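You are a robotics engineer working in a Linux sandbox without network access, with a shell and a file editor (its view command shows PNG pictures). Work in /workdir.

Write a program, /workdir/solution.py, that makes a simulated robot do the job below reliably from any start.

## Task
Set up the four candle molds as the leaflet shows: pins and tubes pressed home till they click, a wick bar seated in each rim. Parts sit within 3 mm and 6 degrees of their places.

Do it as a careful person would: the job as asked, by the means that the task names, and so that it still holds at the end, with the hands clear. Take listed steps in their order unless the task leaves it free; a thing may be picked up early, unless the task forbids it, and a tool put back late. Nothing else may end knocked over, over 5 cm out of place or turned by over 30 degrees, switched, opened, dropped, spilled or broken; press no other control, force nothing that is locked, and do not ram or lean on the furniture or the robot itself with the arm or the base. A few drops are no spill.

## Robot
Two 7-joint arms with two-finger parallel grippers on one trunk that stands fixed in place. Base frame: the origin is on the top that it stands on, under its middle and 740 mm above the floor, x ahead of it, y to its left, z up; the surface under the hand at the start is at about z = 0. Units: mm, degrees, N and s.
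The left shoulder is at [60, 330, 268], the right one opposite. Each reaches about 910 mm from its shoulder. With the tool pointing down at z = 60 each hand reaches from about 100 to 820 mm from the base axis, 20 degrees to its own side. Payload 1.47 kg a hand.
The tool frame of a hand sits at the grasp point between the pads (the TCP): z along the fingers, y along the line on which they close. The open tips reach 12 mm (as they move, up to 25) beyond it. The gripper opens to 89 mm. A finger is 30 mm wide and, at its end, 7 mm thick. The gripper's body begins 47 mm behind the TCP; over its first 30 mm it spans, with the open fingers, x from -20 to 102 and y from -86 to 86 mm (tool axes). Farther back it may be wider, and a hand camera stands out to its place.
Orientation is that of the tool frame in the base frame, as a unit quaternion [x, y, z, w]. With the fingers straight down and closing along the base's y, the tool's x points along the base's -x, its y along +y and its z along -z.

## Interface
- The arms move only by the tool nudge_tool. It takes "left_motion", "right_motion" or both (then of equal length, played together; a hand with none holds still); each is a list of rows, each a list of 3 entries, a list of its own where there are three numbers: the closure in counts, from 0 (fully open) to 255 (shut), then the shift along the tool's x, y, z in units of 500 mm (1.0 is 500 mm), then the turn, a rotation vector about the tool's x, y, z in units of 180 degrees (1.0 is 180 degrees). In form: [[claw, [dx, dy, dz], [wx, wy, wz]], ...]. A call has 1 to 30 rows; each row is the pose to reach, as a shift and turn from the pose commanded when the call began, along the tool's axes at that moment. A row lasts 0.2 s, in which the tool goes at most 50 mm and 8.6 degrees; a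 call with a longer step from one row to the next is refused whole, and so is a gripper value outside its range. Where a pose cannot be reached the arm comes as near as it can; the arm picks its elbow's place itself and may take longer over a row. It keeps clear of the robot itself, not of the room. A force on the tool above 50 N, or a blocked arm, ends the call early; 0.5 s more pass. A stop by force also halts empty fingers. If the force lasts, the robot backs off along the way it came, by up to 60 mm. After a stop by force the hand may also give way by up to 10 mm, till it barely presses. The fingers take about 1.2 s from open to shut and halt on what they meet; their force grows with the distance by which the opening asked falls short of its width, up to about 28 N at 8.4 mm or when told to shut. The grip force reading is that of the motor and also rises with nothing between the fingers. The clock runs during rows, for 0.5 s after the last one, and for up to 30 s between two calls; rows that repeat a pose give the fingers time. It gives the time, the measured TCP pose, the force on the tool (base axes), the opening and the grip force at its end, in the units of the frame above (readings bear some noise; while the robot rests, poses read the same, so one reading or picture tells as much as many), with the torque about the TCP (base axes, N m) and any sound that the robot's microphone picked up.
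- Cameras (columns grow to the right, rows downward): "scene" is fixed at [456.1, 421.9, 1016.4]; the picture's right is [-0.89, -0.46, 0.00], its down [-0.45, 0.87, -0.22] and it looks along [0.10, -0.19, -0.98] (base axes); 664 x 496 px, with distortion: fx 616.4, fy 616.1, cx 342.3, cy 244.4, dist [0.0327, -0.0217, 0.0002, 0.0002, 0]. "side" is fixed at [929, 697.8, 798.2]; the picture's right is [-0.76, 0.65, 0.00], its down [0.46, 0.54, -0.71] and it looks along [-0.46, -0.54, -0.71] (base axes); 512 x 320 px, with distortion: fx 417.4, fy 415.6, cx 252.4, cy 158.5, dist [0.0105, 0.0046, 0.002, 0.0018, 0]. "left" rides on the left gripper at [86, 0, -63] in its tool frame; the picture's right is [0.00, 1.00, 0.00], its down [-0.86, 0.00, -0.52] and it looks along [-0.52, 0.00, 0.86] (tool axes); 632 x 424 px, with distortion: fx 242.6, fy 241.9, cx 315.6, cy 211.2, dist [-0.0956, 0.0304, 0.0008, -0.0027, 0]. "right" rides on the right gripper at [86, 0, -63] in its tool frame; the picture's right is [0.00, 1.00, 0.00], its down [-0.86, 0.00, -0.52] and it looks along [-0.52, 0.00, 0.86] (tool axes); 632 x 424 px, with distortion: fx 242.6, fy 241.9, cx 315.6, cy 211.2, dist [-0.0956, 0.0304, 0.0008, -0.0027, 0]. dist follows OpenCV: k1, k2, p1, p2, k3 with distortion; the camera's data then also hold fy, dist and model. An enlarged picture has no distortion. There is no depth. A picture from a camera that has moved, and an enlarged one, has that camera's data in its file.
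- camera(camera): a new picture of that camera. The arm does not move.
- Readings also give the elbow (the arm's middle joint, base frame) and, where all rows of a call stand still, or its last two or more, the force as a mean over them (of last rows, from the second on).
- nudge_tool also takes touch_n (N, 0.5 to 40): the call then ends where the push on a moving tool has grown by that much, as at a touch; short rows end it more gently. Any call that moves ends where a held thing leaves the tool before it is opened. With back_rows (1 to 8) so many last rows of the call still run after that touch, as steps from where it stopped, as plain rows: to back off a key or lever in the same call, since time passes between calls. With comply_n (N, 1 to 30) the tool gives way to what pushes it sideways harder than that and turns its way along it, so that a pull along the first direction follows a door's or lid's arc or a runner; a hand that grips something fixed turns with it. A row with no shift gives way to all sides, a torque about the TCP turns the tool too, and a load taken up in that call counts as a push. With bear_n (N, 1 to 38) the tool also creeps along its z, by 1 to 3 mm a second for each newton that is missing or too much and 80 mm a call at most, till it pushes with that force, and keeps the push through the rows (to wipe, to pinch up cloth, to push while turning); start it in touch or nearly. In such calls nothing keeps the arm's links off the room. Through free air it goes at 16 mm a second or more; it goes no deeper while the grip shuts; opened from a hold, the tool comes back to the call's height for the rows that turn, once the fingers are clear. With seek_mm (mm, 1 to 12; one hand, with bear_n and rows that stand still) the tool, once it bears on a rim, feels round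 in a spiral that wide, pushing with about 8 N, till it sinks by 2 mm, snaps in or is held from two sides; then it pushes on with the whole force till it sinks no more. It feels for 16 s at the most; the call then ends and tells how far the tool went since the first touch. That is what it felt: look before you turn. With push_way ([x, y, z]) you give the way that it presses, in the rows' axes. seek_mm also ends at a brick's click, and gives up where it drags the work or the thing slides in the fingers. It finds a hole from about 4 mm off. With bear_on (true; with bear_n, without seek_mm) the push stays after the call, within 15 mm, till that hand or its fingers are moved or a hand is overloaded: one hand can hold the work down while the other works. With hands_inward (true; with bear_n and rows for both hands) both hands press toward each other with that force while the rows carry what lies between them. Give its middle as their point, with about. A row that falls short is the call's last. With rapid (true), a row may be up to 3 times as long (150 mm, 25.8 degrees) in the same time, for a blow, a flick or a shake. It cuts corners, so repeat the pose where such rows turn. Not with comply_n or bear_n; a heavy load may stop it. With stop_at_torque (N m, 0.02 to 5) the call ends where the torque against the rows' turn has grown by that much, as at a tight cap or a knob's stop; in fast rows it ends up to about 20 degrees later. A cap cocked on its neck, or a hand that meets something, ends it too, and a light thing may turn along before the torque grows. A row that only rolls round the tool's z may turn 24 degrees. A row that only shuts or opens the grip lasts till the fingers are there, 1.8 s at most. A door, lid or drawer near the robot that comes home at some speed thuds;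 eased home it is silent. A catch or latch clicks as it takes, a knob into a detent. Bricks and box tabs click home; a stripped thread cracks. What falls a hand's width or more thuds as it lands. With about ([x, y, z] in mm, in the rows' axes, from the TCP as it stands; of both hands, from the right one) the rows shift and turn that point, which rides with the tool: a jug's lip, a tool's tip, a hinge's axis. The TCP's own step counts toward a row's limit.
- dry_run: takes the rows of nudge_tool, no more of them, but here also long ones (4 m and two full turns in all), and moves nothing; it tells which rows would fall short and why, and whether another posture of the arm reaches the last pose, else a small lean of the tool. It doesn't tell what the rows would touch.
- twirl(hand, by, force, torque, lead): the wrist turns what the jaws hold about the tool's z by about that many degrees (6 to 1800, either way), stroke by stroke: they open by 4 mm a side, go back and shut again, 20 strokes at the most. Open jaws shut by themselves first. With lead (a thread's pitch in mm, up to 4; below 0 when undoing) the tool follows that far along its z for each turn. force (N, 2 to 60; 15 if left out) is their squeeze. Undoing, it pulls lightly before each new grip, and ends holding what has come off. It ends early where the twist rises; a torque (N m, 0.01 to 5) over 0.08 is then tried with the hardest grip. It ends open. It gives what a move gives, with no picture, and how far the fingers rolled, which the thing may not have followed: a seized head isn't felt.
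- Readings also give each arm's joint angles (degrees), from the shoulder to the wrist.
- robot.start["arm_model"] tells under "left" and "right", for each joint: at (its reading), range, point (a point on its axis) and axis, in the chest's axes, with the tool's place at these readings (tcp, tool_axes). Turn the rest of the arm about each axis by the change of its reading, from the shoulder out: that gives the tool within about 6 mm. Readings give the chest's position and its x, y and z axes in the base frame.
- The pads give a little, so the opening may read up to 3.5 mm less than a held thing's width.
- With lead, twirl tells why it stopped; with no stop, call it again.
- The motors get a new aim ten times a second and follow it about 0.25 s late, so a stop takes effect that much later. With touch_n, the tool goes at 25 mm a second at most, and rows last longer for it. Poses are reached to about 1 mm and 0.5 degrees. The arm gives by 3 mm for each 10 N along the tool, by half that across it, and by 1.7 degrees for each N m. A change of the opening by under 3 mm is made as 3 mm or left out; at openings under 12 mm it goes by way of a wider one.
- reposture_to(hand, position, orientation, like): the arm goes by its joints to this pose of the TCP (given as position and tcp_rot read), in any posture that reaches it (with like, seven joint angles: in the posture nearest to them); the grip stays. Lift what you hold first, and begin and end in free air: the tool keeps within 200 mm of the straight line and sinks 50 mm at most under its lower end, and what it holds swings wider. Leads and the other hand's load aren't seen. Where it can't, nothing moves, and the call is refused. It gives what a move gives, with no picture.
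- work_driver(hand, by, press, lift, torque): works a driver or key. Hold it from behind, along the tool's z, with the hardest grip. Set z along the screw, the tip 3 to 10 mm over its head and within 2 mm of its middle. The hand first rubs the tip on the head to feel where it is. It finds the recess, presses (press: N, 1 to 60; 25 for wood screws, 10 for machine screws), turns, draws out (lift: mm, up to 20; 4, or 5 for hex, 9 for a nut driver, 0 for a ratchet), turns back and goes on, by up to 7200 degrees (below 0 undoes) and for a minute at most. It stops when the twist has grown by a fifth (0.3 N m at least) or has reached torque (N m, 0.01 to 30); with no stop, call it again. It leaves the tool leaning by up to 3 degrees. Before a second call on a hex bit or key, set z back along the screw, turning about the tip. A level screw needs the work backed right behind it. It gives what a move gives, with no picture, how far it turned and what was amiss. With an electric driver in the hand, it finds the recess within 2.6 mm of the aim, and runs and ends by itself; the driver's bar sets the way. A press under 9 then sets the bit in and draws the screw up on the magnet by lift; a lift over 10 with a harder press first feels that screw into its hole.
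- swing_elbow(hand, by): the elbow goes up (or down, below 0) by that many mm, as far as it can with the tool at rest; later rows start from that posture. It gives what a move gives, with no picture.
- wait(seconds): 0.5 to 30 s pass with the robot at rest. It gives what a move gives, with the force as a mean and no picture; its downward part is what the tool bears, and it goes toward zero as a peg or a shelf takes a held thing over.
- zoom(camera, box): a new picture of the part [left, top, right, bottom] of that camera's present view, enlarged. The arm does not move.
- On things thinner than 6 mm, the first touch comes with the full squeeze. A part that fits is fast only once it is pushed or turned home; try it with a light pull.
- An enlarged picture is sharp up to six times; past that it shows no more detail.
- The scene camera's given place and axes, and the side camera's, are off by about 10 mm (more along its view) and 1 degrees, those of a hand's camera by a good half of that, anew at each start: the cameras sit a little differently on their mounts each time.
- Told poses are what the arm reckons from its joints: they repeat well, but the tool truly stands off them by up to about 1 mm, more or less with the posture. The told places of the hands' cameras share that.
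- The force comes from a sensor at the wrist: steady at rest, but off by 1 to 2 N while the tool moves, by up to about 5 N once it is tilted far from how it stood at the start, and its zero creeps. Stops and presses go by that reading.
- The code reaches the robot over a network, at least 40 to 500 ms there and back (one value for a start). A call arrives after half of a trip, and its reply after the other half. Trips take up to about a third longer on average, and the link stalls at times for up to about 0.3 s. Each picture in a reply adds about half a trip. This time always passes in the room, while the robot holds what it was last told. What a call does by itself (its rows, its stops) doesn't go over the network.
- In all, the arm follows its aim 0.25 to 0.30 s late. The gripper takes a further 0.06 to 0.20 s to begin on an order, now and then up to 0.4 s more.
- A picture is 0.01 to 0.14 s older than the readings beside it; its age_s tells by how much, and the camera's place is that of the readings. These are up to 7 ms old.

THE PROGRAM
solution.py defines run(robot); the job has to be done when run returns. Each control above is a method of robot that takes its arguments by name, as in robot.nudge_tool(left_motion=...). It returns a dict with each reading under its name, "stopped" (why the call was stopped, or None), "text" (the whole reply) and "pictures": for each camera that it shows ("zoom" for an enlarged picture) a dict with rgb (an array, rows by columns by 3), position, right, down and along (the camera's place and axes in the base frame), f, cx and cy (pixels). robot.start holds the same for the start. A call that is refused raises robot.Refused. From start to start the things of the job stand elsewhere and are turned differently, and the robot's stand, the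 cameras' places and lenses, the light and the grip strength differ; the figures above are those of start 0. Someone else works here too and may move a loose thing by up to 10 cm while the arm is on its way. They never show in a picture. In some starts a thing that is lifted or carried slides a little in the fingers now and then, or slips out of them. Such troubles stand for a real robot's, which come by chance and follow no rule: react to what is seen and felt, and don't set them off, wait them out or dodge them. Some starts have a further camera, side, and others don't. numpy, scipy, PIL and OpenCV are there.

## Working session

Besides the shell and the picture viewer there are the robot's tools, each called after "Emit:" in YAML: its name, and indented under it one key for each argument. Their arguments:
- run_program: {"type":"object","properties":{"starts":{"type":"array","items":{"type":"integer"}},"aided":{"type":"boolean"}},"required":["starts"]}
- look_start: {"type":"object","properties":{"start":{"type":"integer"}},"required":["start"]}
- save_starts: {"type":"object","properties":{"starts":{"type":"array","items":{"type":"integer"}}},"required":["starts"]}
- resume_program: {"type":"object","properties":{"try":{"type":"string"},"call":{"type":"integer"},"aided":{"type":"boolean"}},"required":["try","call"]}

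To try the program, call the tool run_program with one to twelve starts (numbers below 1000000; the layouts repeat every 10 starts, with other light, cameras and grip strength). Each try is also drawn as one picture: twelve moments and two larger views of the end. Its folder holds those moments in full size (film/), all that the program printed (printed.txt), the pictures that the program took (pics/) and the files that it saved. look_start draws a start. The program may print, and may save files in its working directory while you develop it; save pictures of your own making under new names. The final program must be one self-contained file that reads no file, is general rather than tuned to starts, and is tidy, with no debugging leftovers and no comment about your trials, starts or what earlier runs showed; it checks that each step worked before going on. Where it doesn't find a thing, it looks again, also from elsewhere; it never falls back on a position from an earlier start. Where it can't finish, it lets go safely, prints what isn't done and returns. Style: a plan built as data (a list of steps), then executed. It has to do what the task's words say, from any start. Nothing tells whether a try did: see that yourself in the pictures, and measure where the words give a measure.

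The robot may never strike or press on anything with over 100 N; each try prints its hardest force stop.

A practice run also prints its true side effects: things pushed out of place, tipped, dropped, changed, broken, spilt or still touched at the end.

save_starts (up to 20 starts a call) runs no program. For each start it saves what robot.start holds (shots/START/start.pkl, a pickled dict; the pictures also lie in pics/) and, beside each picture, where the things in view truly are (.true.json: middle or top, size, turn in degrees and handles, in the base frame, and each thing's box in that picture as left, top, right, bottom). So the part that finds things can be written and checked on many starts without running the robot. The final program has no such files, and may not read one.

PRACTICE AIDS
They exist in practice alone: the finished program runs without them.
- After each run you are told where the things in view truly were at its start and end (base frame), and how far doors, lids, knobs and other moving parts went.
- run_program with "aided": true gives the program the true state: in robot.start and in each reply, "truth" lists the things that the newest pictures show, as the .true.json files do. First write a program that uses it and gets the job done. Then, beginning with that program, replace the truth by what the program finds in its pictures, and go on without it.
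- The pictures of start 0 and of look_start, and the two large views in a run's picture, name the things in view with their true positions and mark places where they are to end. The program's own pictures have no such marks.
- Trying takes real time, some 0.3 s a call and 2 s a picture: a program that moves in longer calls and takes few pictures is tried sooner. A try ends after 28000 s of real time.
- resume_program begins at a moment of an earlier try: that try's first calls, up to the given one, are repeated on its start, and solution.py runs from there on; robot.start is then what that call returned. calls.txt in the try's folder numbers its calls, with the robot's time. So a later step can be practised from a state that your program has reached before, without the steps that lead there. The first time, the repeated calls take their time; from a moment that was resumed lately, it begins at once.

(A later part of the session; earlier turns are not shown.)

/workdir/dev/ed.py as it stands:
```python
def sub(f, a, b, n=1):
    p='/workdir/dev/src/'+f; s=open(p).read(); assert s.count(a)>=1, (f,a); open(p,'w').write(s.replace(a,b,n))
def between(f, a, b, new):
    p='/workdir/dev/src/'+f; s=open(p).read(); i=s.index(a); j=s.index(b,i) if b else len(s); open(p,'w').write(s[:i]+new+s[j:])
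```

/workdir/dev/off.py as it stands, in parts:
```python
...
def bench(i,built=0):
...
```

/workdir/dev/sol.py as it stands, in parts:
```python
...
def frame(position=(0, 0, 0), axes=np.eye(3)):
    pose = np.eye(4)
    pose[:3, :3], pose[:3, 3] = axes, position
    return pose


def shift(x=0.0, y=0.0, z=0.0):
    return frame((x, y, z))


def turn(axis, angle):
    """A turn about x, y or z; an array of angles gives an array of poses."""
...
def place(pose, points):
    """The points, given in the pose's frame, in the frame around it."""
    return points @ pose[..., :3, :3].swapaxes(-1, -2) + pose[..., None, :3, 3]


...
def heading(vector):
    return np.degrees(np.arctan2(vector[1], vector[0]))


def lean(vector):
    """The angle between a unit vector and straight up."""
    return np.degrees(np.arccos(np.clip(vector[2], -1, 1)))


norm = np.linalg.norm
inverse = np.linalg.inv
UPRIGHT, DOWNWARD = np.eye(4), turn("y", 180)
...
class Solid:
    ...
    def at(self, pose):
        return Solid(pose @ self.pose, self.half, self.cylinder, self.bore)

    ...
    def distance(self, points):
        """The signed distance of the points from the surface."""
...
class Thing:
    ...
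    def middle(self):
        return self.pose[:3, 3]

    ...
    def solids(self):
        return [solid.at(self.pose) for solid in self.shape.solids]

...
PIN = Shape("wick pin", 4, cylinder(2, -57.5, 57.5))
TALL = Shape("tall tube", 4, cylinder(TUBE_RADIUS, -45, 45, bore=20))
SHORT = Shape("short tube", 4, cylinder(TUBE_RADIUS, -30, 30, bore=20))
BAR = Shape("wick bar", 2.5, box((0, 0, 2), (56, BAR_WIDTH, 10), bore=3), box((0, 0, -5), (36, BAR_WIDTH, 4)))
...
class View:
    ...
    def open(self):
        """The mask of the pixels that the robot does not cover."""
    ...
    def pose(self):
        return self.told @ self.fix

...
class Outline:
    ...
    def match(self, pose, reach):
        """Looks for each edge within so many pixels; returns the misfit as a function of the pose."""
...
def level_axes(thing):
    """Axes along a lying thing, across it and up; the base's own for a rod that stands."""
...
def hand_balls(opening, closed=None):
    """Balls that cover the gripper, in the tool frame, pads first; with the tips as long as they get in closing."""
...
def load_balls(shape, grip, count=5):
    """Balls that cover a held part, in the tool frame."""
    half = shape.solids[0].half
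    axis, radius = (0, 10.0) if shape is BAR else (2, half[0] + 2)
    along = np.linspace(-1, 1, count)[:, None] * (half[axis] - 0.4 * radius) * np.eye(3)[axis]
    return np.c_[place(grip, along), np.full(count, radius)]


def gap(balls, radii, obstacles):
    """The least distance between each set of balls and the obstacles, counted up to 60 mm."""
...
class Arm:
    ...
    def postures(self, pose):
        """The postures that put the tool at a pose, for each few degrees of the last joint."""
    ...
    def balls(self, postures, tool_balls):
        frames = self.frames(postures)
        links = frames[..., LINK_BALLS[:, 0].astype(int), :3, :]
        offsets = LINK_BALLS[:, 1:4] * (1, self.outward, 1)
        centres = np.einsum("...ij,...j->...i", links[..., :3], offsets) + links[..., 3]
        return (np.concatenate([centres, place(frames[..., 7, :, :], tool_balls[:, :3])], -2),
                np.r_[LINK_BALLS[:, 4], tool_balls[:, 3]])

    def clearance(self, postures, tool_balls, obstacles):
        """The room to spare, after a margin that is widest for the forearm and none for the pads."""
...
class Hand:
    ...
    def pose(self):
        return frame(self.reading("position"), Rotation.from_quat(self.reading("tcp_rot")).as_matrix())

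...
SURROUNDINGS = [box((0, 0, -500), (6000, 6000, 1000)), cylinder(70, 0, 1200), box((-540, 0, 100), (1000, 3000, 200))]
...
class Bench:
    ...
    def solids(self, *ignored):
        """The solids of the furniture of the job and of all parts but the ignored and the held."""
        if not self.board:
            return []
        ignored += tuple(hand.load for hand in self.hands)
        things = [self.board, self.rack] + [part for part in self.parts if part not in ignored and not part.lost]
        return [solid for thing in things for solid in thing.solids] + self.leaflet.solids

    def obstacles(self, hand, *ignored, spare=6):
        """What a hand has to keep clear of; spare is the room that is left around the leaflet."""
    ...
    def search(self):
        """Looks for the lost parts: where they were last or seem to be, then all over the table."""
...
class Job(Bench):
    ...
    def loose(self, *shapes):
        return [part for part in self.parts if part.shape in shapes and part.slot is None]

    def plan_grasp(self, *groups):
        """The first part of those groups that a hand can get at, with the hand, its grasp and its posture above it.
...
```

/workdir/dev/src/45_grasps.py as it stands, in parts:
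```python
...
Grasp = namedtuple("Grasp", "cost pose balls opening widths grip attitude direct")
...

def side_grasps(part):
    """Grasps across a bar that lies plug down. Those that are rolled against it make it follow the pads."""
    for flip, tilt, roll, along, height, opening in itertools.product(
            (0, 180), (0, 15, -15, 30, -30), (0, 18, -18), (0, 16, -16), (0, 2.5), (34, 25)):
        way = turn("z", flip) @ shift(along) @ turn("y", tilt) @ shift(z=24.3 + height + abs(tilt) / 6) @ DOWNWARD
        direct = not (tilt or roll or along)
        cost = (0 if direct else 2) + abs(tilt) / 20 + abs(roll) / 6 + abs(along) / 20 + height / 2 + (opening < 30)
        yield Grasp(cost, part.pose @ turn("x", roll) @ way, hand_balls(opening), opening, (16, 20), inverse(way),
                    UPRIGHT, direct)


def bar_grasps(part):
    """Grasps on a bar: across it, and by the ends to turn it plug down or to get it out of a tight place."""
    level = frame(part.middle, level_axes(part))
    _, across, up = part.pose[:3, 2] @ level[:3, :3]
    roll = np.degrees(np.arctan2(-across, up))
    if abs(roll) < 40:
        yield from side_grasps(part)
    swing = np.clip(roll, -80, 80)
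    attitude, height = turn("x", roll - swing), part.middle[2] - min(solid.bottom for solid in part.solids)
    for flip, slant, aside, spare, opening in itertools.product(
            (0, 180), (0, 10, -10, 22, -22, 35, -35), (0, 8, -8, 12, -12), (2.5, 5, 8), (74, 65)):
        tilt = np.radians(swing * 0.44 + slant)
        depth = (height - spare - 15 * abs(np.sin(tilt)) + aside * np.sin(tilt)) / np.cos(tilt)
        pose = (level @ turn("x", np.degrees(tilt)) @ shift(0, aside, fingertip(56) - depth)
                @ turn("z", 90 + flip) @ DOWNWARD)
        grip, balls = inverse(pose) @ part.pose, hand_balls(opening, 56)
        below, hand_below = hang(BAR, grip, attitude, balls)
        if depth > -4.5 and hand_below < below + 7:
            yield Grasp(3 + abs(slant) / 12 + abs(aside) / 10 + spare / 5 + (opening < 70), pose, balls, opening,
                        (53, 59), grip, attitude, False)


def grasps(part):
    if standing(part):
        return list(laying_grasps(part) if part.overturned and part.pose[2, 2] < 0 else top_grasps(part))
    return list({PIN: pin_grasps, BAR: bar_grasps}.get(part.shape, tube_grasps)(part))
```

```bash
cd /workdir/dev && cat fake.py | head -60; cat tv.py | head -30; cat ed.py; cat t54.py; cat e6.py
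```

```text
from tv import *
import sol
class Refused(Exception): pass
class Fake:
    Refused=Refused
    def __init__(s,i):
        s.start=pickle.load(open(f'/workdir/shots/{i}/start.pkl','rb')); s.o=dict(s.start); s.o['text']=''; s.o['stopped']=None; s.n=0
    def setq(s,h,q):
        T=Arm(h).tool(np.array(q)); s.o=dict(s.o); s.o[h+'_joint angles']=list(q); s.o[h+'_position']=T[:3,3].tolist(); s.o[h+'_tcp_rot']=Rotation.from_matrix(T[:3,:3]).as_quat().tolist(); s.n+=1
        return s.o
    def reposture_to(s,hand,position,orientation,like): return s.setq(hand,like)
    def wait(s,seconds): return s.o
    def camera(s,camera): return s.o
if __name__=='__main__':
  sol.calibrate=lambda v,r:(np.eye(4),r)
  for i in list(range(10))+[12,15,22,25,35]:
    f=Fake(i); t0=time.time(); b=Bench(f); b.find_layout(); h=b.main; L=[]
    vf=b.view_from
    def spy(*a):
        r=vf(*a); L.append((*r,int(h.pose[2,3]))); return r
    b.view_from=spy
    b.overview(h); b.gauge_camera(h); print(i,h.side,f.n,round(time.time()-t0,1),L)
  print(b.other(h).pose[:3],b.other(h).posture)
import sys,pickle,json,time; sys.path.insert(0,'/workdir/dev')
from sol import *
from PIL import Image
np.set_printoptions(precision=1,suppress=True,linewidth=170)
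def draw(view,items,k=1,crop=None):
    im=cv2.resize(view.rgb,None,fx=k,fy=k,interpolation=cv2.INTER_CUBIC).clip(0,255).astype('u1')
    for shape,pose,*col in items:
        o=Outline(shape,pose,view,())
        for p in view.project(place(pose,o.points)): cv2.circle(im,tuple(((p+.5)*k*8-4).astype(int).tolist()),8,col[0] if col else (255,0,255),-1,cv2.LINE_AA,3)
    return im
def sheet(ims,cols,w,out='/workdir/dev/a.png'):
    ims=[cv2.resize(i,(w,round(i.shape[0]*w/i.shape[1])),interpolation=cv2.INTER_AREA) for i in ims]; h=max(i.shape[0] for i in ims)
    o=np.zeros((h*((len(ims)+cols-1)//cols),w*cols,3),'u1')
    for n,i in enumerate(ims): o[h*(n//cols):h*(n//cols)+i.shape[0],w*(n%cols):w*(n%cols+1)]=i
    Image.fromarray(o).save(out)
def truthof(i):
    import geo; return geo.load(i%10)
def start_views(s):
    V=[]
    blk={}
    for h in ('left','right'):
        a=Arm(h); b,r=a.balls(np.array(s[h+'_joint angles']),hand_balls(89)[FINGER_BALLS:]); blk[h]=[box(c,[1.7*k]*3) for c,k in zip(b,r)]
    for c,p in s['pictures'].items():
        B=[x for h in blk if h!=c for x in blk[h]]
        if c in blk: B+=[x.at(frame(s[c+'_position'],Rotation.from_quat(s[c+'_tcp_rot']).as_matrix())) for x in hand_solids(89)]+blk[c][:12]
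        V.append(View(p,blockers=B))
    return V
def shots(run):
    S=pickle.load(open(f'/workdir/runs/{run}/shots.pkl','rb'))
    for s in S: s['picture']['rgb']=cv2.imdecode(s['picture']['rgb'],1)
def sub(f, a, b, n=1):
    p='/workdir/dev/src/'+f; s=open(p).read(); assert s.count(a)>=1, (f,a); open(p,'w').write(s.replace(a,b,n))
def between(f, a, b, new):
    p='/workdir/dev/src/'+f; s=open(p).read(); i=s.index(a); j=s.index(b,i) if b else len(s); open(p,'w').write(s[:i]+new+s[j:])
from off import *
import sys
def make(offs,depths,cap=9):
    def pg(part):
        level = frame(part.middle, level_axes(part))
        for offset, (beyond, cost), opening in itertools.product(offs, depths, (18, 11)):
            pose = level @ shift(offset, 0, fingertip(opening) - beyond) @ turn("x", 180)
            yield Grasp(cost + min(abs(offset - 32) / 20,cap) + (opening < 15) / 2, pose, hand_balls(opening), opening,
                        (2.5, 6), inverse(pose) @ part.pose, frame(axes=part.pose[:3, :3]), offset > -20)
    return pg
V={'old':make((32,15,45,0,-15),((8,-.8),(4,-.4),(0,0),(-1.5,.15))),
   'a':make((32,15,45,0,-15,-30),((8,0),(4,.2),(0,.6),(-1.5,1.5))),
   'b':make(range(48,-41,-8),((8,0),(4,.2),(2,.5),(0,1),(-1.5,2))),
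   'c':make(range(48,-41,-8),((8,0),(4,.2),(2,.5),(0,1.5),(-1.5,3)),2)}
rng=np.random.default_rng(int(sys.argv[1])); j=bench(1)
pins=j.loose(PIN); part=pins[0]
for p,s in zip(pins[1:],(3,2,1)): p.pose=j.seat(PIN,s); p.slot=s
S=j.solids(part); line=np.outer(np.linspace(-57,57,58),(0,0,1))
def sample(flat):
    while 1:
        low=j.rack.pose@shift(rng.uniform(-230,200),rng.uniform(-130,130),10.05)@turn('z',rng.uniform(0,360))
        for tilt in np.arange(0,35,.25):
            P=low@turn('y',90-tilt)@shift(z=57.5); g=np.min([s.distance(place(P,line)) for s in S],0)-2
            if g.min()>-.05: break
        else: continue
        if (tilt==0)==flat and (flat or g[29:].min()<.4): return P@(DOWNWARD if rng.random()<.5 else UPRIGHT),tilt
res={k:[] for k in V}
for n in range(30):
    P,tilt=sample(n%5==0); row=[]
    noise=[(displaced(P,rng.normal(size=6)*(.4,.4,.9,.7,.7,.3))) for _ in range(10)]
    for k,f in V.items():
        sol.pin_grasps=f; j.misses=[]; out=(10,0)
        for a in range(10):
            part.pose=noise[a]
            try: _,h,g,q=j.plan_grasp([part])
            except Setback: continue
            loc=place(inverse(P),(g.pose@shift(z=24.4))[None,:3,3])[0]; off=loc[2]
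            level=frame(P[:3,3],level_axes(Thing(PIN,P)))
            T=level@shift(off,0,24.4-.7)@turn('x',180)
            if gap(place(T,g.balls[:,:3]),g.balls[:,3],S)>-.2: out=(a,round(off)); break
            j.misses.append(g.pose)
        res[k].append(out); row.append(out)
    print(round(tilt),row) if max(r[0] for r in row) else None
for k,r in res.items():
    r=np.array(r); print(k,'misses',r[:,0].sum(),'never',(r[:,0]==10).sum(),'low holds',(r[:,1]<5).sum(),'flat offs',r[::5,1])


class Proxy:
    def __init__(s, robot):
        s.r = robot; s.start = dict(robot.wait(seconds=0.5))
        s.start['pictures'] = {n: robot.camera(camera=n)['pictures'][n] for n in ('left', 'right', 'scene')}
    def __getattr__(s, n): return getattr(s.r, n)


def resumed(robot):
    log([l for l in robot.start['text'].splitlines() if 'stops so' in l])
    job = Job(Proxy(robot))
    job.survey()
    job.perform(Job.search, ())
    for part in job.parts:
        for slot in range(4):
            if not part.lost and part.shape is not BAR and norm(part.middle - job.seat(part.shape, slot)[:3, 3]) < 5:
                part.slot, part.pose = slot, job.seat(part.shape, slot)
    return job


def run(robot):
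    job = resumed(robot)
    job.perform(Job.fill, (PIN, (3, 2, 1, 0)))
```

```bash
cd /workdir/dev && cat > t55.py <<'EOF'
"""coverage: parts shifted by 80 mm"""
from off import *
import sys
def rest(j,part,xy):
    P=part.pose.copy(); lv=level_axes(part); yaw=heading(lv[:,0])
    if part.shape is BAR:
        _,a,u=P[:3,2]@lv; roll=round(np.degrees(np.arctan2(-a,u))/90)*90; A=turn('z',yaw)@turn('x',roll)
    else: A=turn('z',yaw)@turn('y',90)
    h=-min(s.at(A).bottom for s in part.shape.solids); u,v,_=place(inverse(j.board.pose),np.r_[xy,0][None])[0]
    if v>195: return None
    return shift(*xy,h+8*(abs(u)<380 and abs(v)<150))@A
def cases(i):
    j0=bench(i)
    for n,p0 in enumerate(j0.parts):
        if p0.shape is PIN: continue
        for d in range(0,360,45):
            j=bench(i,{TALL:1,SHORT:2,BAR:3}[p0.shape]); p=j.parts[n]
            P=rest(j,p,p.middle[:2]+80*np.array([np.cos(np.radians(d+10)),np.sin(np.radians(d+10))]))
            if P is None: continue
            p.pose=P; B=load_balls(p.shape,P,7)
            if gap(B[:,:3],B[:,3],j.solids(p)[1:]+SURROUNDINGS[1:2])<5: continue
            if (inverse(j.leaflet.pose)@P)[1,3]<100 and abs((inverse(j.leaflet.pose)@P)[0,3])<240: continue
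            yield j,p,n,d
if __name__=='__main__':
  tot=bad=0
  for i in map(int,sys.argv[1:]):
    for j,p,n,d in cases(i):
        tot+=1; t0=time.time()
        try: _,h,g,q=j.plan_grasp([p])
        except Setback:
            bad+=1; lv=level_axes(p); _,a,u=p.pose[:3,2]@lv
            print(i,n,d,p.shape.name,p.middle.round(),'uv',place(inverse(j.board.pose),p.middle[None])[0,:2].round(),'dist',[round(norm(p.middle-h.arm.shoulder)) for h in j.hands],'roll',round(np.degrees(np.arctan2(-a,u))) if p.shape is BAR else '',round(time.time()-t0,1),flush=True)
  print('total',tot,'bad',bad)
EOF
(cd /workdir; cat dev/src/*.py > dev/sol.py); (OMP_NUM_THREADS=1 timeout 570 python t55.py 0 1 2 3 4 > o1.txt 2>&1 & OMP_NUM_THREADS=1 timeout 570 python t55.py 5 6 7 8 9 > o2.txt 2>&1; wait); cat o1.txt o2.txt
```

```text
0 7 270 tall tube [847. -21.  23.] uv [ 297. -223.] dist [896, 880] roll  12.7
0 7 315 tall tube [899.  12.  23.] uv [ 349. -190.] dist [930, 938] roll  8.9
1 3 0 wick bar [335. -11.  17.] uv [-356.  -22.] dist [505, 491] roll -90 1.1
1 3 180 wick bar [178. -38.   9.] uv [-448. -153.] dist [465, 407] roll -90 1.1
3 7 315 tall tube [ 985. -364.   23.] uv [353. 187.] dist [1182, 957] roll  3.6
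total 190 bad 5
5 5 315 short tube [ 923. -497.   31.] uv [354.  49.] dist [1218, 910] roll  9.2
5 11 270 short tube [ 929. -444.   31.] uv [321.  91.] dist [1187, 908] roll  8.1
5 11 315 short tube [ 981. -411.   23.] uv [334. 151.] dist [1207, 956] roll  5.8
6 1 90 wick bar [138. 326.   7.] uv [-412.  124.] dist [273, 710] roll 0 8.5
6 1 135 wick bar [ 87. 293.   7.] uv [-463.   91.] dist [265, 676] roll 0 8.8
6 5 0 short tube [981. 163.  23.] uv [431. -39.] dist [967, 1073] roll  5.8
6 5 45 short tube [948. 215.  23.] uv [398.  13.] dist [928, 1070] roll  5.9
6 5 270 short tube [916.  70.  31.] uv [ 366. -132.] dist [925, 974] roll  12.3
6 5 315 short tube [968. 103.  23.] uv [418. -99.] dist [967, 1035] roll  5.8
7 5 270 short tube [ 944. -451.   23.] uv [386.  97.] dist [1205, 925] roll  6.3
7 5 315 short tube [ 996. -418.   23.] uv [399. 157.] dist [1223, 971] roll  6.0
8 7 315 tall tube [ 917. -473.   23.] uv [383.  12.] dist [1199, 902] roll  3.9
8 9 0 tall tube [1017. -321.   23.] uv [346. 190.] dist [1183, 988] roll  0.0
8 9 90 tall tube [ 924. -256.   23.] uv [235. 171.] dist [1073, 901] roll  4.7
8 9 270 tall tube [ 952. -414.   31.] uv [366.  79.] dist [1185, 927] roll  4.4
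8 9 315 tall tube [1004. -381.   31.] uv [379. 139.] dist [1205, 974] roll  3.7
9 11 0 short tube [1012. -386.   23.] uv [438. 141.] dist [1216, 985] roll  0.0
9 11 45 short tube [ 979. -334.   23.] uv [379. 155.] dist [1160, 951] roll  6.1
9 11 270 short tube [ 947. -478.   23.] uv [458.  30.] dist [1225, 932] roll  6.9
9 11 315 short tube [ 999. -446.   23.] uv [471.  90.] dist [1242, 977] roll  6.2
total 200 bad 20
```

```bash
cd /workdir && for d in runs/02[5-9]* runs/03[0-5]*; do [ -f $d/log.txt ] && awk -v d=$d '/^grasp/{g=$0; ng++} /^  \./{last=$2} /SETBACK.*not where/{s=1; G=g; L=last} s&&/^claim/{print d, "call", L, substr(G,7,45), "->", substr($0,7,100); s=0}' $d/log.txt; done | sed -e 's/  */ /g' -e 's/runs\///' | cut -c1-170; ls runs | grep -E '^0(2[5-9]|3[0-5])' | wc -l
```

```text
026_start30 call 187 tall tube [824.9 186.6 30.3] y109.8 t90.5 T[ -> tall tube [819.1 183.1 31.9] y109.6 t95.3 T[825.0, 187.0, 32.0] y20.0 t90 0.5
027_start42 call 216 tall tube [ 548.3 -463.4 52.5] y137.2 t0.1 -> tall tube [ 486.3 -339.9 69.3] y-25.2 t0.3 T[648.0, -419.0, 32.0] y34.0 t90 0.4
027_start42 call 230 tall tube [ 486.3 -339.9 69.3] y-25.2 t0.3 -> tall tube [ 510.3 -369.4 47.3] y45.5 t81.6 T[648.0, -419.0, 32.0] y34.0 t90 0.34
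027_start49 call 301 wick pin [ 651.6 -291.8 81.5] y131.3 t0.0 T -> wick pin [ 515. -160.4 39.3] y-25.4 t69.9 T[363.0, -54.0, 66.0] y135.0 t1 0.26
027_start49 call 323 wick pin [ 648.2 -339.6 42.6] y89.2 t78.2 T -> wick pin [ 647.4 -287. 81.6] y157.9 t4.4 T[646.0, -290.0, 83.0] y151.0 t6 0.63
028_start42 call 869 wick bar [ 544.9 -283.1 15.8] y-25.6 t11.2 -> wick bar [ 610.7 -296.4 14.2] y156.0 t8.2 T[610.0, -298.0, 15.0] y157.0 t0 0.8
028_start53 call 340 wick pin [ 433.8 -194.4 83.9] y-37.6 t118.4 -> wick pin [330.3 -89.3 77.9] y109.3 t109.2 T[333.0, -99.0, 66.0] y135.0 t1 0.78
028_start53 call 389 wick pin [330.3 -89.3 77.9] y109.3 t109.2 T[ -> wick pin [ 319. -103.9 21. ] y134.8 t87.8 T[305.0, -70.0, 66.0] y135.0 t1 0.44
028_start53 call 413 wick pin [ 655.5 -421.3 24. ] y95.3 t69.7 T -> wick pin [ 534.8 -257.4 82.1] y-160.3 t6.1 T[535.0, -257.0, 83.0] y76.0 t6 0.78
028_start53 call 771 short tube [ 682.5 -350.3 50.3] y134.9 t91. -> tall tube [ 586.9 -525.9 51.3] y146.5 t88.9 T[595.0, -309.0, 69.0] y-105.0 t0 0.51
029_start58 call 156 tall tube [ 852. -430. 28.5] y101.7 t90.0 -> short tube [ 660.9 -297.7 38.1] y-75.7 t0.0 T[742.0, -231.0, 32.0] y96.0 t90 0.63
029_start58 call 376 short tube [ 669.5 -115.7 43.2] y14.3 t93.5 -> short tube [ 670.2 -115.6 46.7] y13.4 t90.8 T[672.0, -120.0, 31.0] y-77.0 t90 0.55
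029_start58 call 392 short tube [ 670.2 -115.6 46.7] y13.4 t90.8 -> short tube [ 670.6 -117.3 46. ] y13.5 t90.6 T[672.0, -120.0, 31.0] y-77.0 t90 0.57
029_start58 call 409 short tube [ 670.6 -117.3 46. ] y13.5 t90.6 -> short tube [ 670.1 -116. 46.2] y13.3 t91.1 T[672.0, -120.0, 31.0] y-77.0 t90 0.55
029_start58 call 429 short tube [ 669.5 -120. 41.1] y17.1 t91.1 -> short tube [ 670. -114.5 45.7] y12.5 t90.2 T[672.0, -120.0, 31.0] y-77.0 t90 0.52
029_start58 call 449 short tube [ 670. -114.5 45.7] y12.5 t90.2 -> short tube [ 671.6 -122.7 48.2] y13.4 t89.3 T[672.0, -120.0, 31.0] y-77.0 t90 0.49
029_start58 call 466 short tube [ 671.6 -122.7 48.2] y13.4 t89.3 -> short tube [ 670.5 -116.7 45.9] y14.2 t90.4 T[672.0, -120.0, 31.0] y-77.0 t90 0.57
029_start58 call 483 short tube [ 670.5 -116.7 45.9] y14.2 t90.4 -> short tube [ 670.3 -116.4 46.4] y13.6 t91.1 T[672.0, -120.0, 31.0] y-77.0 t90 0.56
029_start58 call 500 short tube [ 670.3 -116.4 46.4] y13.6 t91.1 -> short tube [ 670. -114.4 46.1] y12.9 t90.4 T[672.0, -120.0, 31.0] y-77.0 t90 0.53
031_start55 call 83 short tube [ 852.2 -456.3 35.9] y44.8 t87.4 -> short tube [ 826.9 -372.3 31. ] y158.6 t88.3 T[827.0, -374.0, 32.0] y69.0 t90 0.69
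031_start59 call 262 tall tube [484. -9.7 52.2] y-22.4 t179.8 T -> tall tube [476.8 -3.5 31.3] y119.7 t88.6 T[477.0, -3.0, 32.0] y-150.0 t90 0.66
031_start62 call 549 short tube [ 586.1 -531.5 38.3] y-75.1 t0.0 -> short tube [ 673.9 -548.9 38.5] y57.1 t0.0 T[674.0, -550.0, 38.0] y-36.0 t0 0.83
031_start63 call 387 short tube [489.4 -78.7 33.1] y-1.2 t90.4 T[ -> short tube [ 532.1 -112.4 38.1] y-168.2 t0.1 T[533.0, -112.0, 38.0] y69.0 t0 0.81
034_start74 call 181 wick pin [ 329.3 -213.2 37.3] y-46.9 t75.3 -> wick pin [ 418. -266.7 82.2] y50.4 t4.8 T[418.0, -266.0, 83.0] y168.0 t6 0.66
035_start71 call 410 tall tube [ 626.5 -200.1 55.6] y53.4 t0.1 T -> tall tube [ 566.4 -123.5 53.1] y-57.1 t0.2 T[567.0, -123.0, 53.0] y-142.0 t180 0.85
035_start79 call 268 tall tube [487.5 -11.6 52.7] y-57.5 t179.6 T -> tall tube [475.6 -3.9 32.6] y119.7 t89.8 T[476.0, -4.0, 32.0] y-150.0 t90 0.66
035_start89 call 182 tall tube [ 569. -205.6 49.8] y-135.3 t78. -> tall tube [ 448. -342.1 49.4] y134.5 t92.0 T[604.0, -399.0, 30.0] y-42.0 t99 0.42
035_start89 call 308 tall tube [487. -11.3 52.5] y-7.9 t179.7 T[ -> tall tube [475.7 -3.2 32.4] y119.9 t92.4 T[476.0, -3.0, 32.0] y-150.0 t90 0.73
56
```

```bash
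cd /workdir && awk '/^  \. 225 /{p=1} /^  \. 269 /{p=0} p' runs/035_start79/log.txt | sed -e 's/  */ /g' | cut -c1-185
```

```text
 . 225 nudge r 5.0 [597.9, -230.7, 144.1] F [0.5, -0.6, -0.7] w 46.8
 . 226 nudge r 3 [598.3, -230.6, 140.3] F [0.1, -0.6, 0.7] w 46.8 stopped in row 5 (right hand): the force on the tool changed by as muc
 . 227 nudge r [598.3, -230.9, 145.0] F [0.5, -0.5, -1.0] w 46.8
 . 228 nudge r [595.6, -237.3, 143.9] F [0.4, -0.1, -0.8] w 46.8
 . 229 nudge r [594.4, -237.9, 143.6] F [0.3, -0.4, -0.9] w 46.8
 . 230 nudge r [594.6, -237.9, 144.1] F [0.6, -0.2, -0.8] w 46.8
 . 231 nudge r [595.2, -238.9, 143.7] F [0.3, -0.4, -0.9] w 46.8
 . 232 nudge r 3 [595.1, -238.2, 128.4] F [-0.1, -0.6, 0.4] w 46.8 stopped in row 11 (right hand): the force on the tool changed by as mu
lowered 0 0 1.5 above floor 0.1 torque [0.06, 0.08, 0.0]
 . 233 nudge r [595.1, -237.5, 278.3] F [0.4, -0.5, -0.7] w 46.8
put [488.4 -12.4 8. ] cost 1.2 [ 25. 17. 13. 109. -4. 55. -121.]
 . 234 repos r [490.1, -13.3, 156.3] F [0.4, -0.5, -0.8] w 46.8 dq 1 [ 25 17 13 109 -4 55 -121]
 . 236 zoom {'camera': 'right', 'box': [161, 161, 441, 349]} shot 28
in hand [-0.1 0.1 -0.1 -0. -0.1 -0. ] 0.8
 . 237 nudge r [488.5, -13.4, 145.2] F [0.8, -0.4, -1.0] w 46.8
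 . 238 nudge r 4 [489.3, -12.9, 114.4] F [0.5, -0.7, -0.8] w 46.8
 . 239 nudge r 3 [489.5, -12.5, 112.2] F [0.5, -0.8, 0.1] w 46.8 stopped in row 4 (right hand): the force on the tool changed by as muc
down at 1.5
 . 240 nudge r [489.5, -12.5, 112.2] F [0.6, -0.4, 0.1] w 65.2
 . 241 nudge r [489.5, -11.9, 167.5] F [1.0, -0.5, -0.1] w 65.2
 . 243 zoom {'camera': 'right', 'box': [187, 125, 422, 283]} shot 29
locate tall tube [488.4 -11.7 55.8] y170.3 t0.3 T[490.0, -13.0, 53.0] y-90.0 t180 0.87 moved [-0.4 0.3 1.4]
grasp tall tube [488.4 -11.7 55.8] y-9.7 t179.7 T[490.0, -13.0, 53.0] y-90.0 t180 cost 0.0 tilt 38 open 70 (43, 49) False [12. 33. 12. 95. 28. 73. 51.]
 . 244 repos r [489.4, -18.7, 153.2] F [0.3, -0.5, -0.1] w 65.2 dq 1 [ 22 20 12 104 4 62 -80]
 . 245 repos r [489.1, -19.9, 144.4] F [0.5, -0.7, 0.3] w 65.2 dq 0 [ 19 23 12 101 12 66 -39]
 . 246 repos r [489.9, -19.5, 140.1] F [0.5, -0.6, -0.4] w 65.2 dq 0 [16 27 12 97 19 71 3]
 . 247 repos r [491.6, -17.8, 129.4] F [0.7, -1.0, -0.3] w 65.2 dq 1 [14 30 12 96 24 72 27]
 . 248 repos r [494.7, -16.4, 121.2] F [0.4, -0.9, -0.4] w 65.2 dq 0 [12 33 12 95 28 73 51]
 . 249 nudge r [494.9, -16.9, 121.0] F [0.4, -1.2, -0.6] w 69.1
 . 251 zoom {'camera': 'right', 'box': [102, 41, 504, 310]} shot 30
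locate tall tube [487.5 -11.6 52.7] y122.5 t0.4 T[490.0, -13.0, 53.0] y-90.0 t180 0.7 moved [-0.9 0.1 -3.1]
grasp tall tube [487.5 -11.6 52.7] y-57.5 t179.6 T[490.0, -13.0, 53.0] y-90.0 t180 cost 0.0 tilt 38 open 70 (43, 49) False [13. 33. 12. 95. 28. 73. 51.]
 . 252 nudge r [493.1, -16.8, 118.1] F [0.1, -0.8, -0.1] w 69.1
 . 253 nudge r 4 [493.7, -16.6, 70.7] F [1.0, -1.0, -0.1] w 69.1
 . 254 nudge r 3 [494.0, -16.9, 63.6] F [0.6, -1.1, -0.2] w 69.1
 . 255 nudge r [494.2, -16.9, 63.7] F [0.4, -0.8, 0.2] w 46.1
 . 256 nudge r [493.6, -16.3, 118.6] F [0.5, -0.9, -1.6] w 46.1
put [477.8 -1.8 8. ] cost 0.9 [ 50. 41. 9. 92. -50. 84. 141.]
 . 257 repos r [442.8, -29.6, 89.1] F [0.7, -1.0, -0.7] w 46.1 dq 0 [27 33 11 94 -1 79 83]
 . 258 repos r [454.5, -28.3, 108.4] F [1.2, -0.5, -0.6] w 46.1 dq 1 [ 41 34 10 92 -30 85 116]
 . 259 repos r [472.7, 7.5, 84.4] F [1.0, -0.5, -0.7] w 46.1 dq 2 [ 50 41 9 92 -50 84 141]
 . 261 zoom {'camera': 'right', 'box': [61, 109, 531, 424]} shot 31
in hand [ 1.2 -0.1 -1.7 0.1 1.6 -0. ] 0.7
 . 262 nudge r [472.1, 7.3, 72.9] F [0.5, -0.3, -0.6] w 46.1
 . 263 nudge r 4 [473.5, 6.3, 42.1] F [0.7, 0.0, -0.5] w 46.1
 . 264 nudge r 3 [473.6, 6.8, 39.4] F [0.9, -0.3, 0.3] w 46.1 stopped in row 4 (right hand): the force on the tool changed by as muc
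down at 1.5
 . 265 nudge r [472.7, 6.2, 39.2] F [0.8, -0.1, -0.2] w 64.4
 . 266 nudge r [472.8, 6.2, 94.7] F [1.2, 0.1, -0.1] w 64.4
 . 268 zoom {'camera': 'right', 'box': [134, 198, 470, 424]} shot 32
locate short tube [454.4 -42.4 37.7] y-16.0 t0.0 T[722.0, -190.0, 32.0] y24.0 t90 0.29 moved [-24.5 -40.5 5.2]
!!! SETBACK the tall tube is not where it was
=== STEP fill ['tall tube', (1, 2)] 1 call 268
```

```bash
cd /workdir/dev && cat > t56.py <<'EOF'
import re,glob,numpy as np,collections
from off import *
B={i:bench(i).board.pose for i in range(10)}
H=collections.Counter(); out=[]
for f in sorted(glob.glob('/workdir/runs/03[145]*/log.txt')):
    i=int(re.search(r'start(\d+)',f)[1]); held=None; prevw=88; kind=None
    for l in open(f):
        if l.startswith('grasp'): kind=l.split()[2]; kind='tube' if kind=='tube' else kind
        m=re.match(r'  \. (\d+) (nudge|repos) . +[\d.]* *\[([^\]]*)\] F \[[^\]]*\] w ([\d.]+)',l)
        if not m: continue
        p=np.array(eval(m[3])); w=float(m[4])
        if m[2]=='nudge' and w<prevw-4 and w>2 and p[2]<135 and kind and not 32<w<35: held=kind
        if w>prevw+4 or w<2: held=None
        prevw=w
        if held and m[2]=='repos':
            u,v,z=place(inverse(B[i%10]),p[None])[0]
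            H[held,int(np.clip(v//30*30,60,240))]+=1
            if v>170: out.append((i,int(m[1]),held,round(u),round(v),round(z)))
print(sorted(H.items())); print(out)
for i in range(10):
    j=bench(i); print(i,[(p.shape.name[:5].replace('wick ','bar'),*place(inverse(j.board.pose),p.middle[None])[0,:2].round().astype(int).tolist()) for p in j.parts if p.shape is not PIN and (inverse(j.board.pose)@p.pose)[1,3]>80])
EOF
python t56.py; grep -h "^board" ../runs/035_start7[0-3]/log.txt | head -3 | cut -c1-200
```

```text
[(('bar', 60), 270), (('bar', 90), 5), (('bar', 120), 3), (('bar', 150), 2), (('bar', 180), 3), (('pin', 60), 156), (('tube', 60), 1230), (('tube', 90), 48), (('tube', 120), 35), (('tube', 150), 30), (('tube', 180), 8), (('tube', 210), 9), (('tube', 240), 5)]
[(55, 107, 'tube', -53, 197, 175), (55, 132, 'tube', -172, 213, 103), (55, 254, 'tube', 4, 174, 70), (55, 255, 'tube', -20, 171, 87), (58, 186, 'tube', -47, 221, 161), (60, 230, 'tube', 203, 211, 146), (60, 573, 'bar', -83, 195, 71), (63, 218, 'tube', 154, 184, 109), (63, 219, 'tube', 40, 182, 138), (63, 349, 'tube', -245, 185, 89), (63, 350, 'tube', -315, 256, 149), (63, 351, 'tube', -279, 184, 80), (64, 398, 'tube', 193, 189, 82), (64, 399, 'tube', 132, 224, 78), (65, 217, 'tube', 15, 171, 113), (65, 218, 'tube', -18, 172, 89), (67, 684, 'tube', -282, 176, 83), (74, 540, 'tube', 210, 176, 85), (74, 541, 'tube', 164, 221, 81), (75, 206, 'tube', 17, 171, 114), (75, 207, 'tube', -16, 175, 93), (75, 386, 'tube', -147, 232, 123), (75, 387, 'tube', -176, 285, 129), (75, 388, 'tube', -166, 227, 89), (77, 651, 'tube', -211, 199, 60), (77, 652, 'tube', -249, 230, 68), (85, 93, 'tube', -256, 225, 185), (70, 574, 'bar', -111, 197, 54), (70, 575, 'bar', -70, 179, 63), (71, 779, 'tube', -302, 170, 95), (73, 237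, 'tube', 63, 181, 133), (76, 307, 'tube', 144, 245, 409), (80, 551, 'bar', -113, 196, 52), (80, 552, 'bar', -71, 179, 61), (84, 487, 'tube', 136, 179, 83), (84, 488, 'tube', 149, 268, 94), (84, 489, 'tube', 112, 260, 87), (86, 184, 'tube', 247, 176, 153), (86, 350, 'tube', 178, 172, 101)]
0 [('bar', -303, 123), ('bar', -140, 171), ('short', -63, 85)]
1 [('bar', -351, 140), ('bar', -197, 119), ('short', 269, 83)]
2 [('bar', -122, 152), ('bar', -397, 137), ('tall ', 254, 127), ('short', 394, 125)]
3 [('bar', -40, 95), ('tall ', 274, 173), ('short', 175, 149)]
4 [('bar', -153, 164), ('bar', -49, 115), ('tall ', 79, 94), ('tall ', 198, 171)]
5 [('bar', -183, 137), ('bar', -398, 137), ('tall ', 30, 105), ('short', 255, 137)]
6 [('tall ', 102, 106), ('tall ', 209, 132)]
7 [('bar', -109, 160), ('short', 320, 143)]
8 [('bar', -69, 146), ('bar', -325, 143), ('tall ', 301, 125)]
9 [('bar', -214, 168), ('bar', -125, 101), ('tall ', 204, 128)]
board [550.2 202.2  -0.1] y0.1 t0.0 T[550.0, 202.0, 17.0] y180.0 t0 rack [550.1 152.2  -0.1] y0.1 t0.0 T[550.0, 152.0, 22.0] y180.0 t0 leaflet [ 543.9 -103.1    0. ] y5.7 t0.0 T[544.0, -103.0, 133.0] 
board [ 602.2 -246.    -0. ] y-44.8 t0.0 T[602.0, -246.0, 17.0] y135.0 t0 rack [ 567.  -281.4   -0. ] y-44.9 t0.0 T[567.0, -282.0, 22.0] y135.0 t0 leaflet [ 392.9 -518.     0. ] y-46.7 t0.0 T[395.0, -
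board [ 496.5 -281.1   -0. ] y-44.9 t0.0 T[496.0, -281.0, 17.0] y135.0 t0 rack [ 461.1 -316.7   -0. ] y-45.0 t0.0 T[461.0, -317.0, 22.0] y135.0 t0 leaflet [ 276.6 -524.4   -0. ] y-36.0 t0.0 T[277.0, -
```

```bash
cd /workdir/dev
cat > t57.py <<'EOF'
from t55 import *
import collections
for j,p,n,d in cases(1):
    if n==3 and d in (0,180):
        G=grasps(p); h=j.main; O=j.obstacles(h); C=collections.Counter()
        for g in G:
            tilt=round(lean(-g.pose[:3,2]))
            gg=gap(place(g.pose,g.balls[:,:3]),g.balls[:,3],O); Q=h.arm.postures(g.pose)
            r=h.arm.clearance(Q,g.balls,O).max() if len(Q) else -99
            C[tilt,'hand' if gg<1 else 'ik' if not len(Q) else 'arm' if r<1 else 'ok']+=1
        print(p.middle,len(G),sorted(C.items()))
EOF
python t57.py
```

```text
[335.4 -10.6  17. ] 62 [((13, 'hand'), 10), ((25, 'hand'), 6), ((35, 'hand'), 6), ((45, 'hand'), 12), ((57, 'hand'), 16), ((70, 'hand'), 12)]
[177.8 -38.3   9. ] 62 [((13, 'hand'), 10), ((25, 'hand'), 6), ((35, 'hand'), 6), ((45, 'hand'), 12), ((57, 'hand'), 16), ((70, 'hand'), 12)]
```

```bash
cd /workdir/dev && cat > t57.py <<'EOF'
from t55 import *
import collections
j=bench(1); p=j.parts[3]; print(p.pose)
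def rep(j,p):
    G=grasps(p); h=j.main; O=j.obstacles(h); C=collections.defaultdict(list)
    for g in G:
        tilt=round(lean(-g.pose[:3,2])); B=place(g.pose,g.balls[:,:3])
        D=np.array([o.distance(B)-g.balls[:,3] for o in O]); o,b=np.unravel_index(D.argmin(),D.shape)
        C[tilt].append((round(D.min(),1),o,b))
    for k in sorted(C): print(k,sorted(C[k])[::-1][:5])
rep(j,p)
for j,p,n,d in cases(1):
    if n==3 and d in (0,180): print(p.pose); rep(j,p)
EOF
python t57.py | sed -e 's/np.float64//g' -e 's/np.int64//g'
```

```text
[[  0.4  -0.3  -0.9 256.6]
 [  0.9   0.1   0.4 -24.4]
 [  0.   -1.    0.3  10.4]
 [  0.    0.    0.    1. ]]
10 [((6.7), (0), (3)), ((4.6), (3), (9)), ((4.3), (16), (6)), ((4.3), (16), (6)), ((3.8), (0), (3))]
22 [((7.3), (0), (3)), ((5.0), (16), (9)), ((4.4), (0), (3)), ((4.3), (16), (6)), ((4.3), (16), (6))]
32 [((7.5), (0), (3)), ((4.7), (0), (6)), ((4.7), (0), (3)), ((4.5), (0), (6)), ((4.5), (0), (3))]
42 [((7.6), (0), (6)), ((5.3), (3), (6)), ((4.9), (0), (21)), ((4.9), (0), (21)), ((4.6), (0), (6))]
54 [((7.5), (0), (6)), ((5.9), (3), (6)), ((4.6), (16), (6)), ((4.5), (0), (6)), ((4.3), (16), (9))]
67 [((2.1), (0), (20)), ((2.1), (0), (20)), ((-0.9), (0), (20)), ((-0.9), (0), (20)), ((-0.9), (0), (20))]
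[[  0.4  -0.   -0.9 335.4]
 [  0.9   0.    0.4 -10.6]
 [  0.   -1.    0.   17. ]
 [  0.    0.    0.    1. ]]
13 [((-1.6), (4), (4)), ((-2.1), (4), (10)), ((-2.2), (4), (10)), ((-2.2), (4), (4)), ((-2.6), (4), (4))]
25 [((-2.2), (4), (10)), ((-4.3), (4), (4)), ((-4.3), (4), (4)), ((-6.0), (4), (10)), ((-8.1), (4), (4))]
35 [((-2.8), (4), (4)), ((-3.5), (4), (4)), ((-3.5), (4), (4)), ((-6.0), (4), (4)), ((-7.0), (4), (4))]
45 [((-3.0), (4), (7)), ((-3.0), (4), (7)), ((-3.0), (4), (4)), ((-3.0), (4), (4)), ((-3.9), (4), (7))]
57 [((-2.8), (4), (7)), ((-3.8), (4), (7)), ((-4.0), (4), (7)), ((-4.3), (4), (7)), ((-6.6), (4), (7))]
70 [((-2.4), (4), (8)), ((-3.3), (4), (7)), ((-4.1), (4), (7)), ((-5.2), (4), (7)), ((-7.5), (4), (7))]
[[  0.4  -0.   -0.9 177.8]
 [  0.9   0.    0.4 -38.3]
 [  0.   -1.    0.    9. ]
 [  0.    0.    0.    1. ]]
13 [((-30.4), (1), (21)), ((-30.4), (1), (21)), ((-30.8), (1), (21)), ((-30.8), (1), (21)), ((-31.4), (1), (21))]
25 [((-35.5), (1), (21)), ((-35.5), (1), (21)), ((-36.4), (1), (21)), ((-36.4), (1), (21)), ((-41.6), (1), (21))]
35 [((-36.3), (1), (21)), ((-36.3), (1), (21)), ((-37.8), (1), (21)), ((-37.8), (1), (21)), ((-41.8), (1), (21))]
45 [((-19.6), (1), (15)), ((-19.6), (1), (15)), ((-19.7), (1), (15)), ((-19.7), (1), (15)), ((-22.2), (1), (15))]
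57 [((-36.0), (1), (19)), ((-36.0), (1), (19)), ((-36.0), (1), (15)), ((-36.0), (1), (15)), ((-39.4), (1), (19))]
70 [((-44.3), (1), (15)), ((-44.3), (1), (15)), ((-50.8), (1), (15)), ((-50.8), (1), (15)), ((-55.3), (1), (15))]
```

```bash
cd /workdir/dev && cp -r src src_v8 && python - <<'EOF'
from ed import *
between('45_grasps.py','def side_grasps(part):','def bar_grasps(part):','''def side_grasps(part, quarters):
    """Grasps across a bar that lies so many quarter turns from plug down, and is put down that way again.

    Those that are rolled against it make it follow the pads.
    """
    lying, widths = turn("x", 90 * quarters), (11, 16) if quarters % 2 else (16, 20)
    for flip, tilt, roll, along, height, opening in itertools.product(
            (0, 180), (0, 15, -15, 30, -30), (0, 18, -18), (0, 16, -16), (0, 2.5), (34, 25)):
        way = turn("z", flip) @ shift(along) @ turn("y", tilt) @ shift(z=24.3 + height + abs(tilt) / 6) @ DOWNWARD
        direct = not (quarters or tilt or roll or along)
        cost = 0 if direct else 12 if quarters else 2
        yield Grasp(cost + abs(tilt) / 20 + abs(roll) / 6 + abs(along) / 20 + height / 2 + (opening < 30),
                    part.pose @ turn("x", roll - 90 * quarters) @ way, hand_balls(opening), opening, widths,
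                    inverse(way) @ lying, lying, direct)


''')
sub('45_grasps.py','''    if abs(roll) < 40:
        yield from side_grasps(part)
''','''    yield from side_grasps(part, round(roll / 90))
''')
EOF
(cd /workdir; cat dev/src/*.py > dev/sol.py); cat > t58.py <<'EOF'
"""bars anywhere, any roll"""
from t55 import *
rng=np.random.default_rng(int(sys.argv[1])); tot=bad=0; import collections; C=collections.Counter(); t00=time.time()
while time.time()-t00<float(sys.argv[2]):
    i=int(rng.integers(10)); j=bench(i,3); p=j.loose(BAR)[rng.integers(4)]; a=rng.uniform(0,7)
    xy=p.middle[:2]+rng.uniform(50,100)*np.array([np.cos(a),np.sin(a)]); roll=rng.choice([0,90,-90,180])
    p.pose=frame(p.middle)@turn('z',rng.uniform(0,360))@turn('x',roll); P=rest(j,p,xy)
    if P is None: continue
    p.pose=P; B=load_balls(p.shape,P,7)
    if gap(B[:,:3],B[:,3],j.solids(p)[1:]+SURROUNDINGS[1:2])<5 or min(norm(xy-h.arm.shoulder[:2]) for h in j.hands)<105: continue
    if (inverse(j.leaflet.pose)@P)[1,3]<120 and abs((inverse(j.leaflet.pose)@P)[0,3])<240: continue
    tot+=1
    try: _,h,g,q=j.plan_grasp([p]); C[g.widths,g.cost>=12]+=1
    except Setback:
        bad+=1; print(i,p.middle.round(),'uv',place(inverse(j.board.pose),p.middle[None])[0,:2].round(),'yaw',round(heading(p.pose[:3,0])-heading(j.board.pose[:3,0]))%180,'dist',[round(norm(p.middle-h.arm.shoulder)) for h in j.hands],'roll',roll,flush=True)
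print(tot,bad,C)
EOF
(OMP_NUM_THREADS=1 python t58.py 1 200 > o1.txt 2>&1 & OMP_NUM_THREADS=1 python t55.py 1 6 > o2.txt 2>&1; wait); cat o1.txt o2.txt
```

```text
941 0 Counter({((53, 59), False): 556, ((16, 20), False): 233, ((11, 16), True): 104, ((16, 20), True): 48})
6 1 90 wick bar [138. 326.   7.] uv [-412.  124.] dist [273, 710] roll 0 9.9
6 1 135 wick bar [ 87. 293.   7.] uv [-463.   91.] dist [265, 676] roll 0 10.4
6 5 0 short tube [981. 163.  23.] uv [431. -39.] dist [967, 1073] roll  6.3
6 5 45 short tube [948. 215.  23.] uv [398.  13.] dist [928, 1070] roll  6.4
6 5 270 short tube [916.  70.  31.] uv [ 366. -132.] dist [925, 974] roll  13.0
6 5 315 short tube [968. 103.  23.] uv [418. -99.] dist [967, 1035] roll  6.4
total 76 bad 6
```

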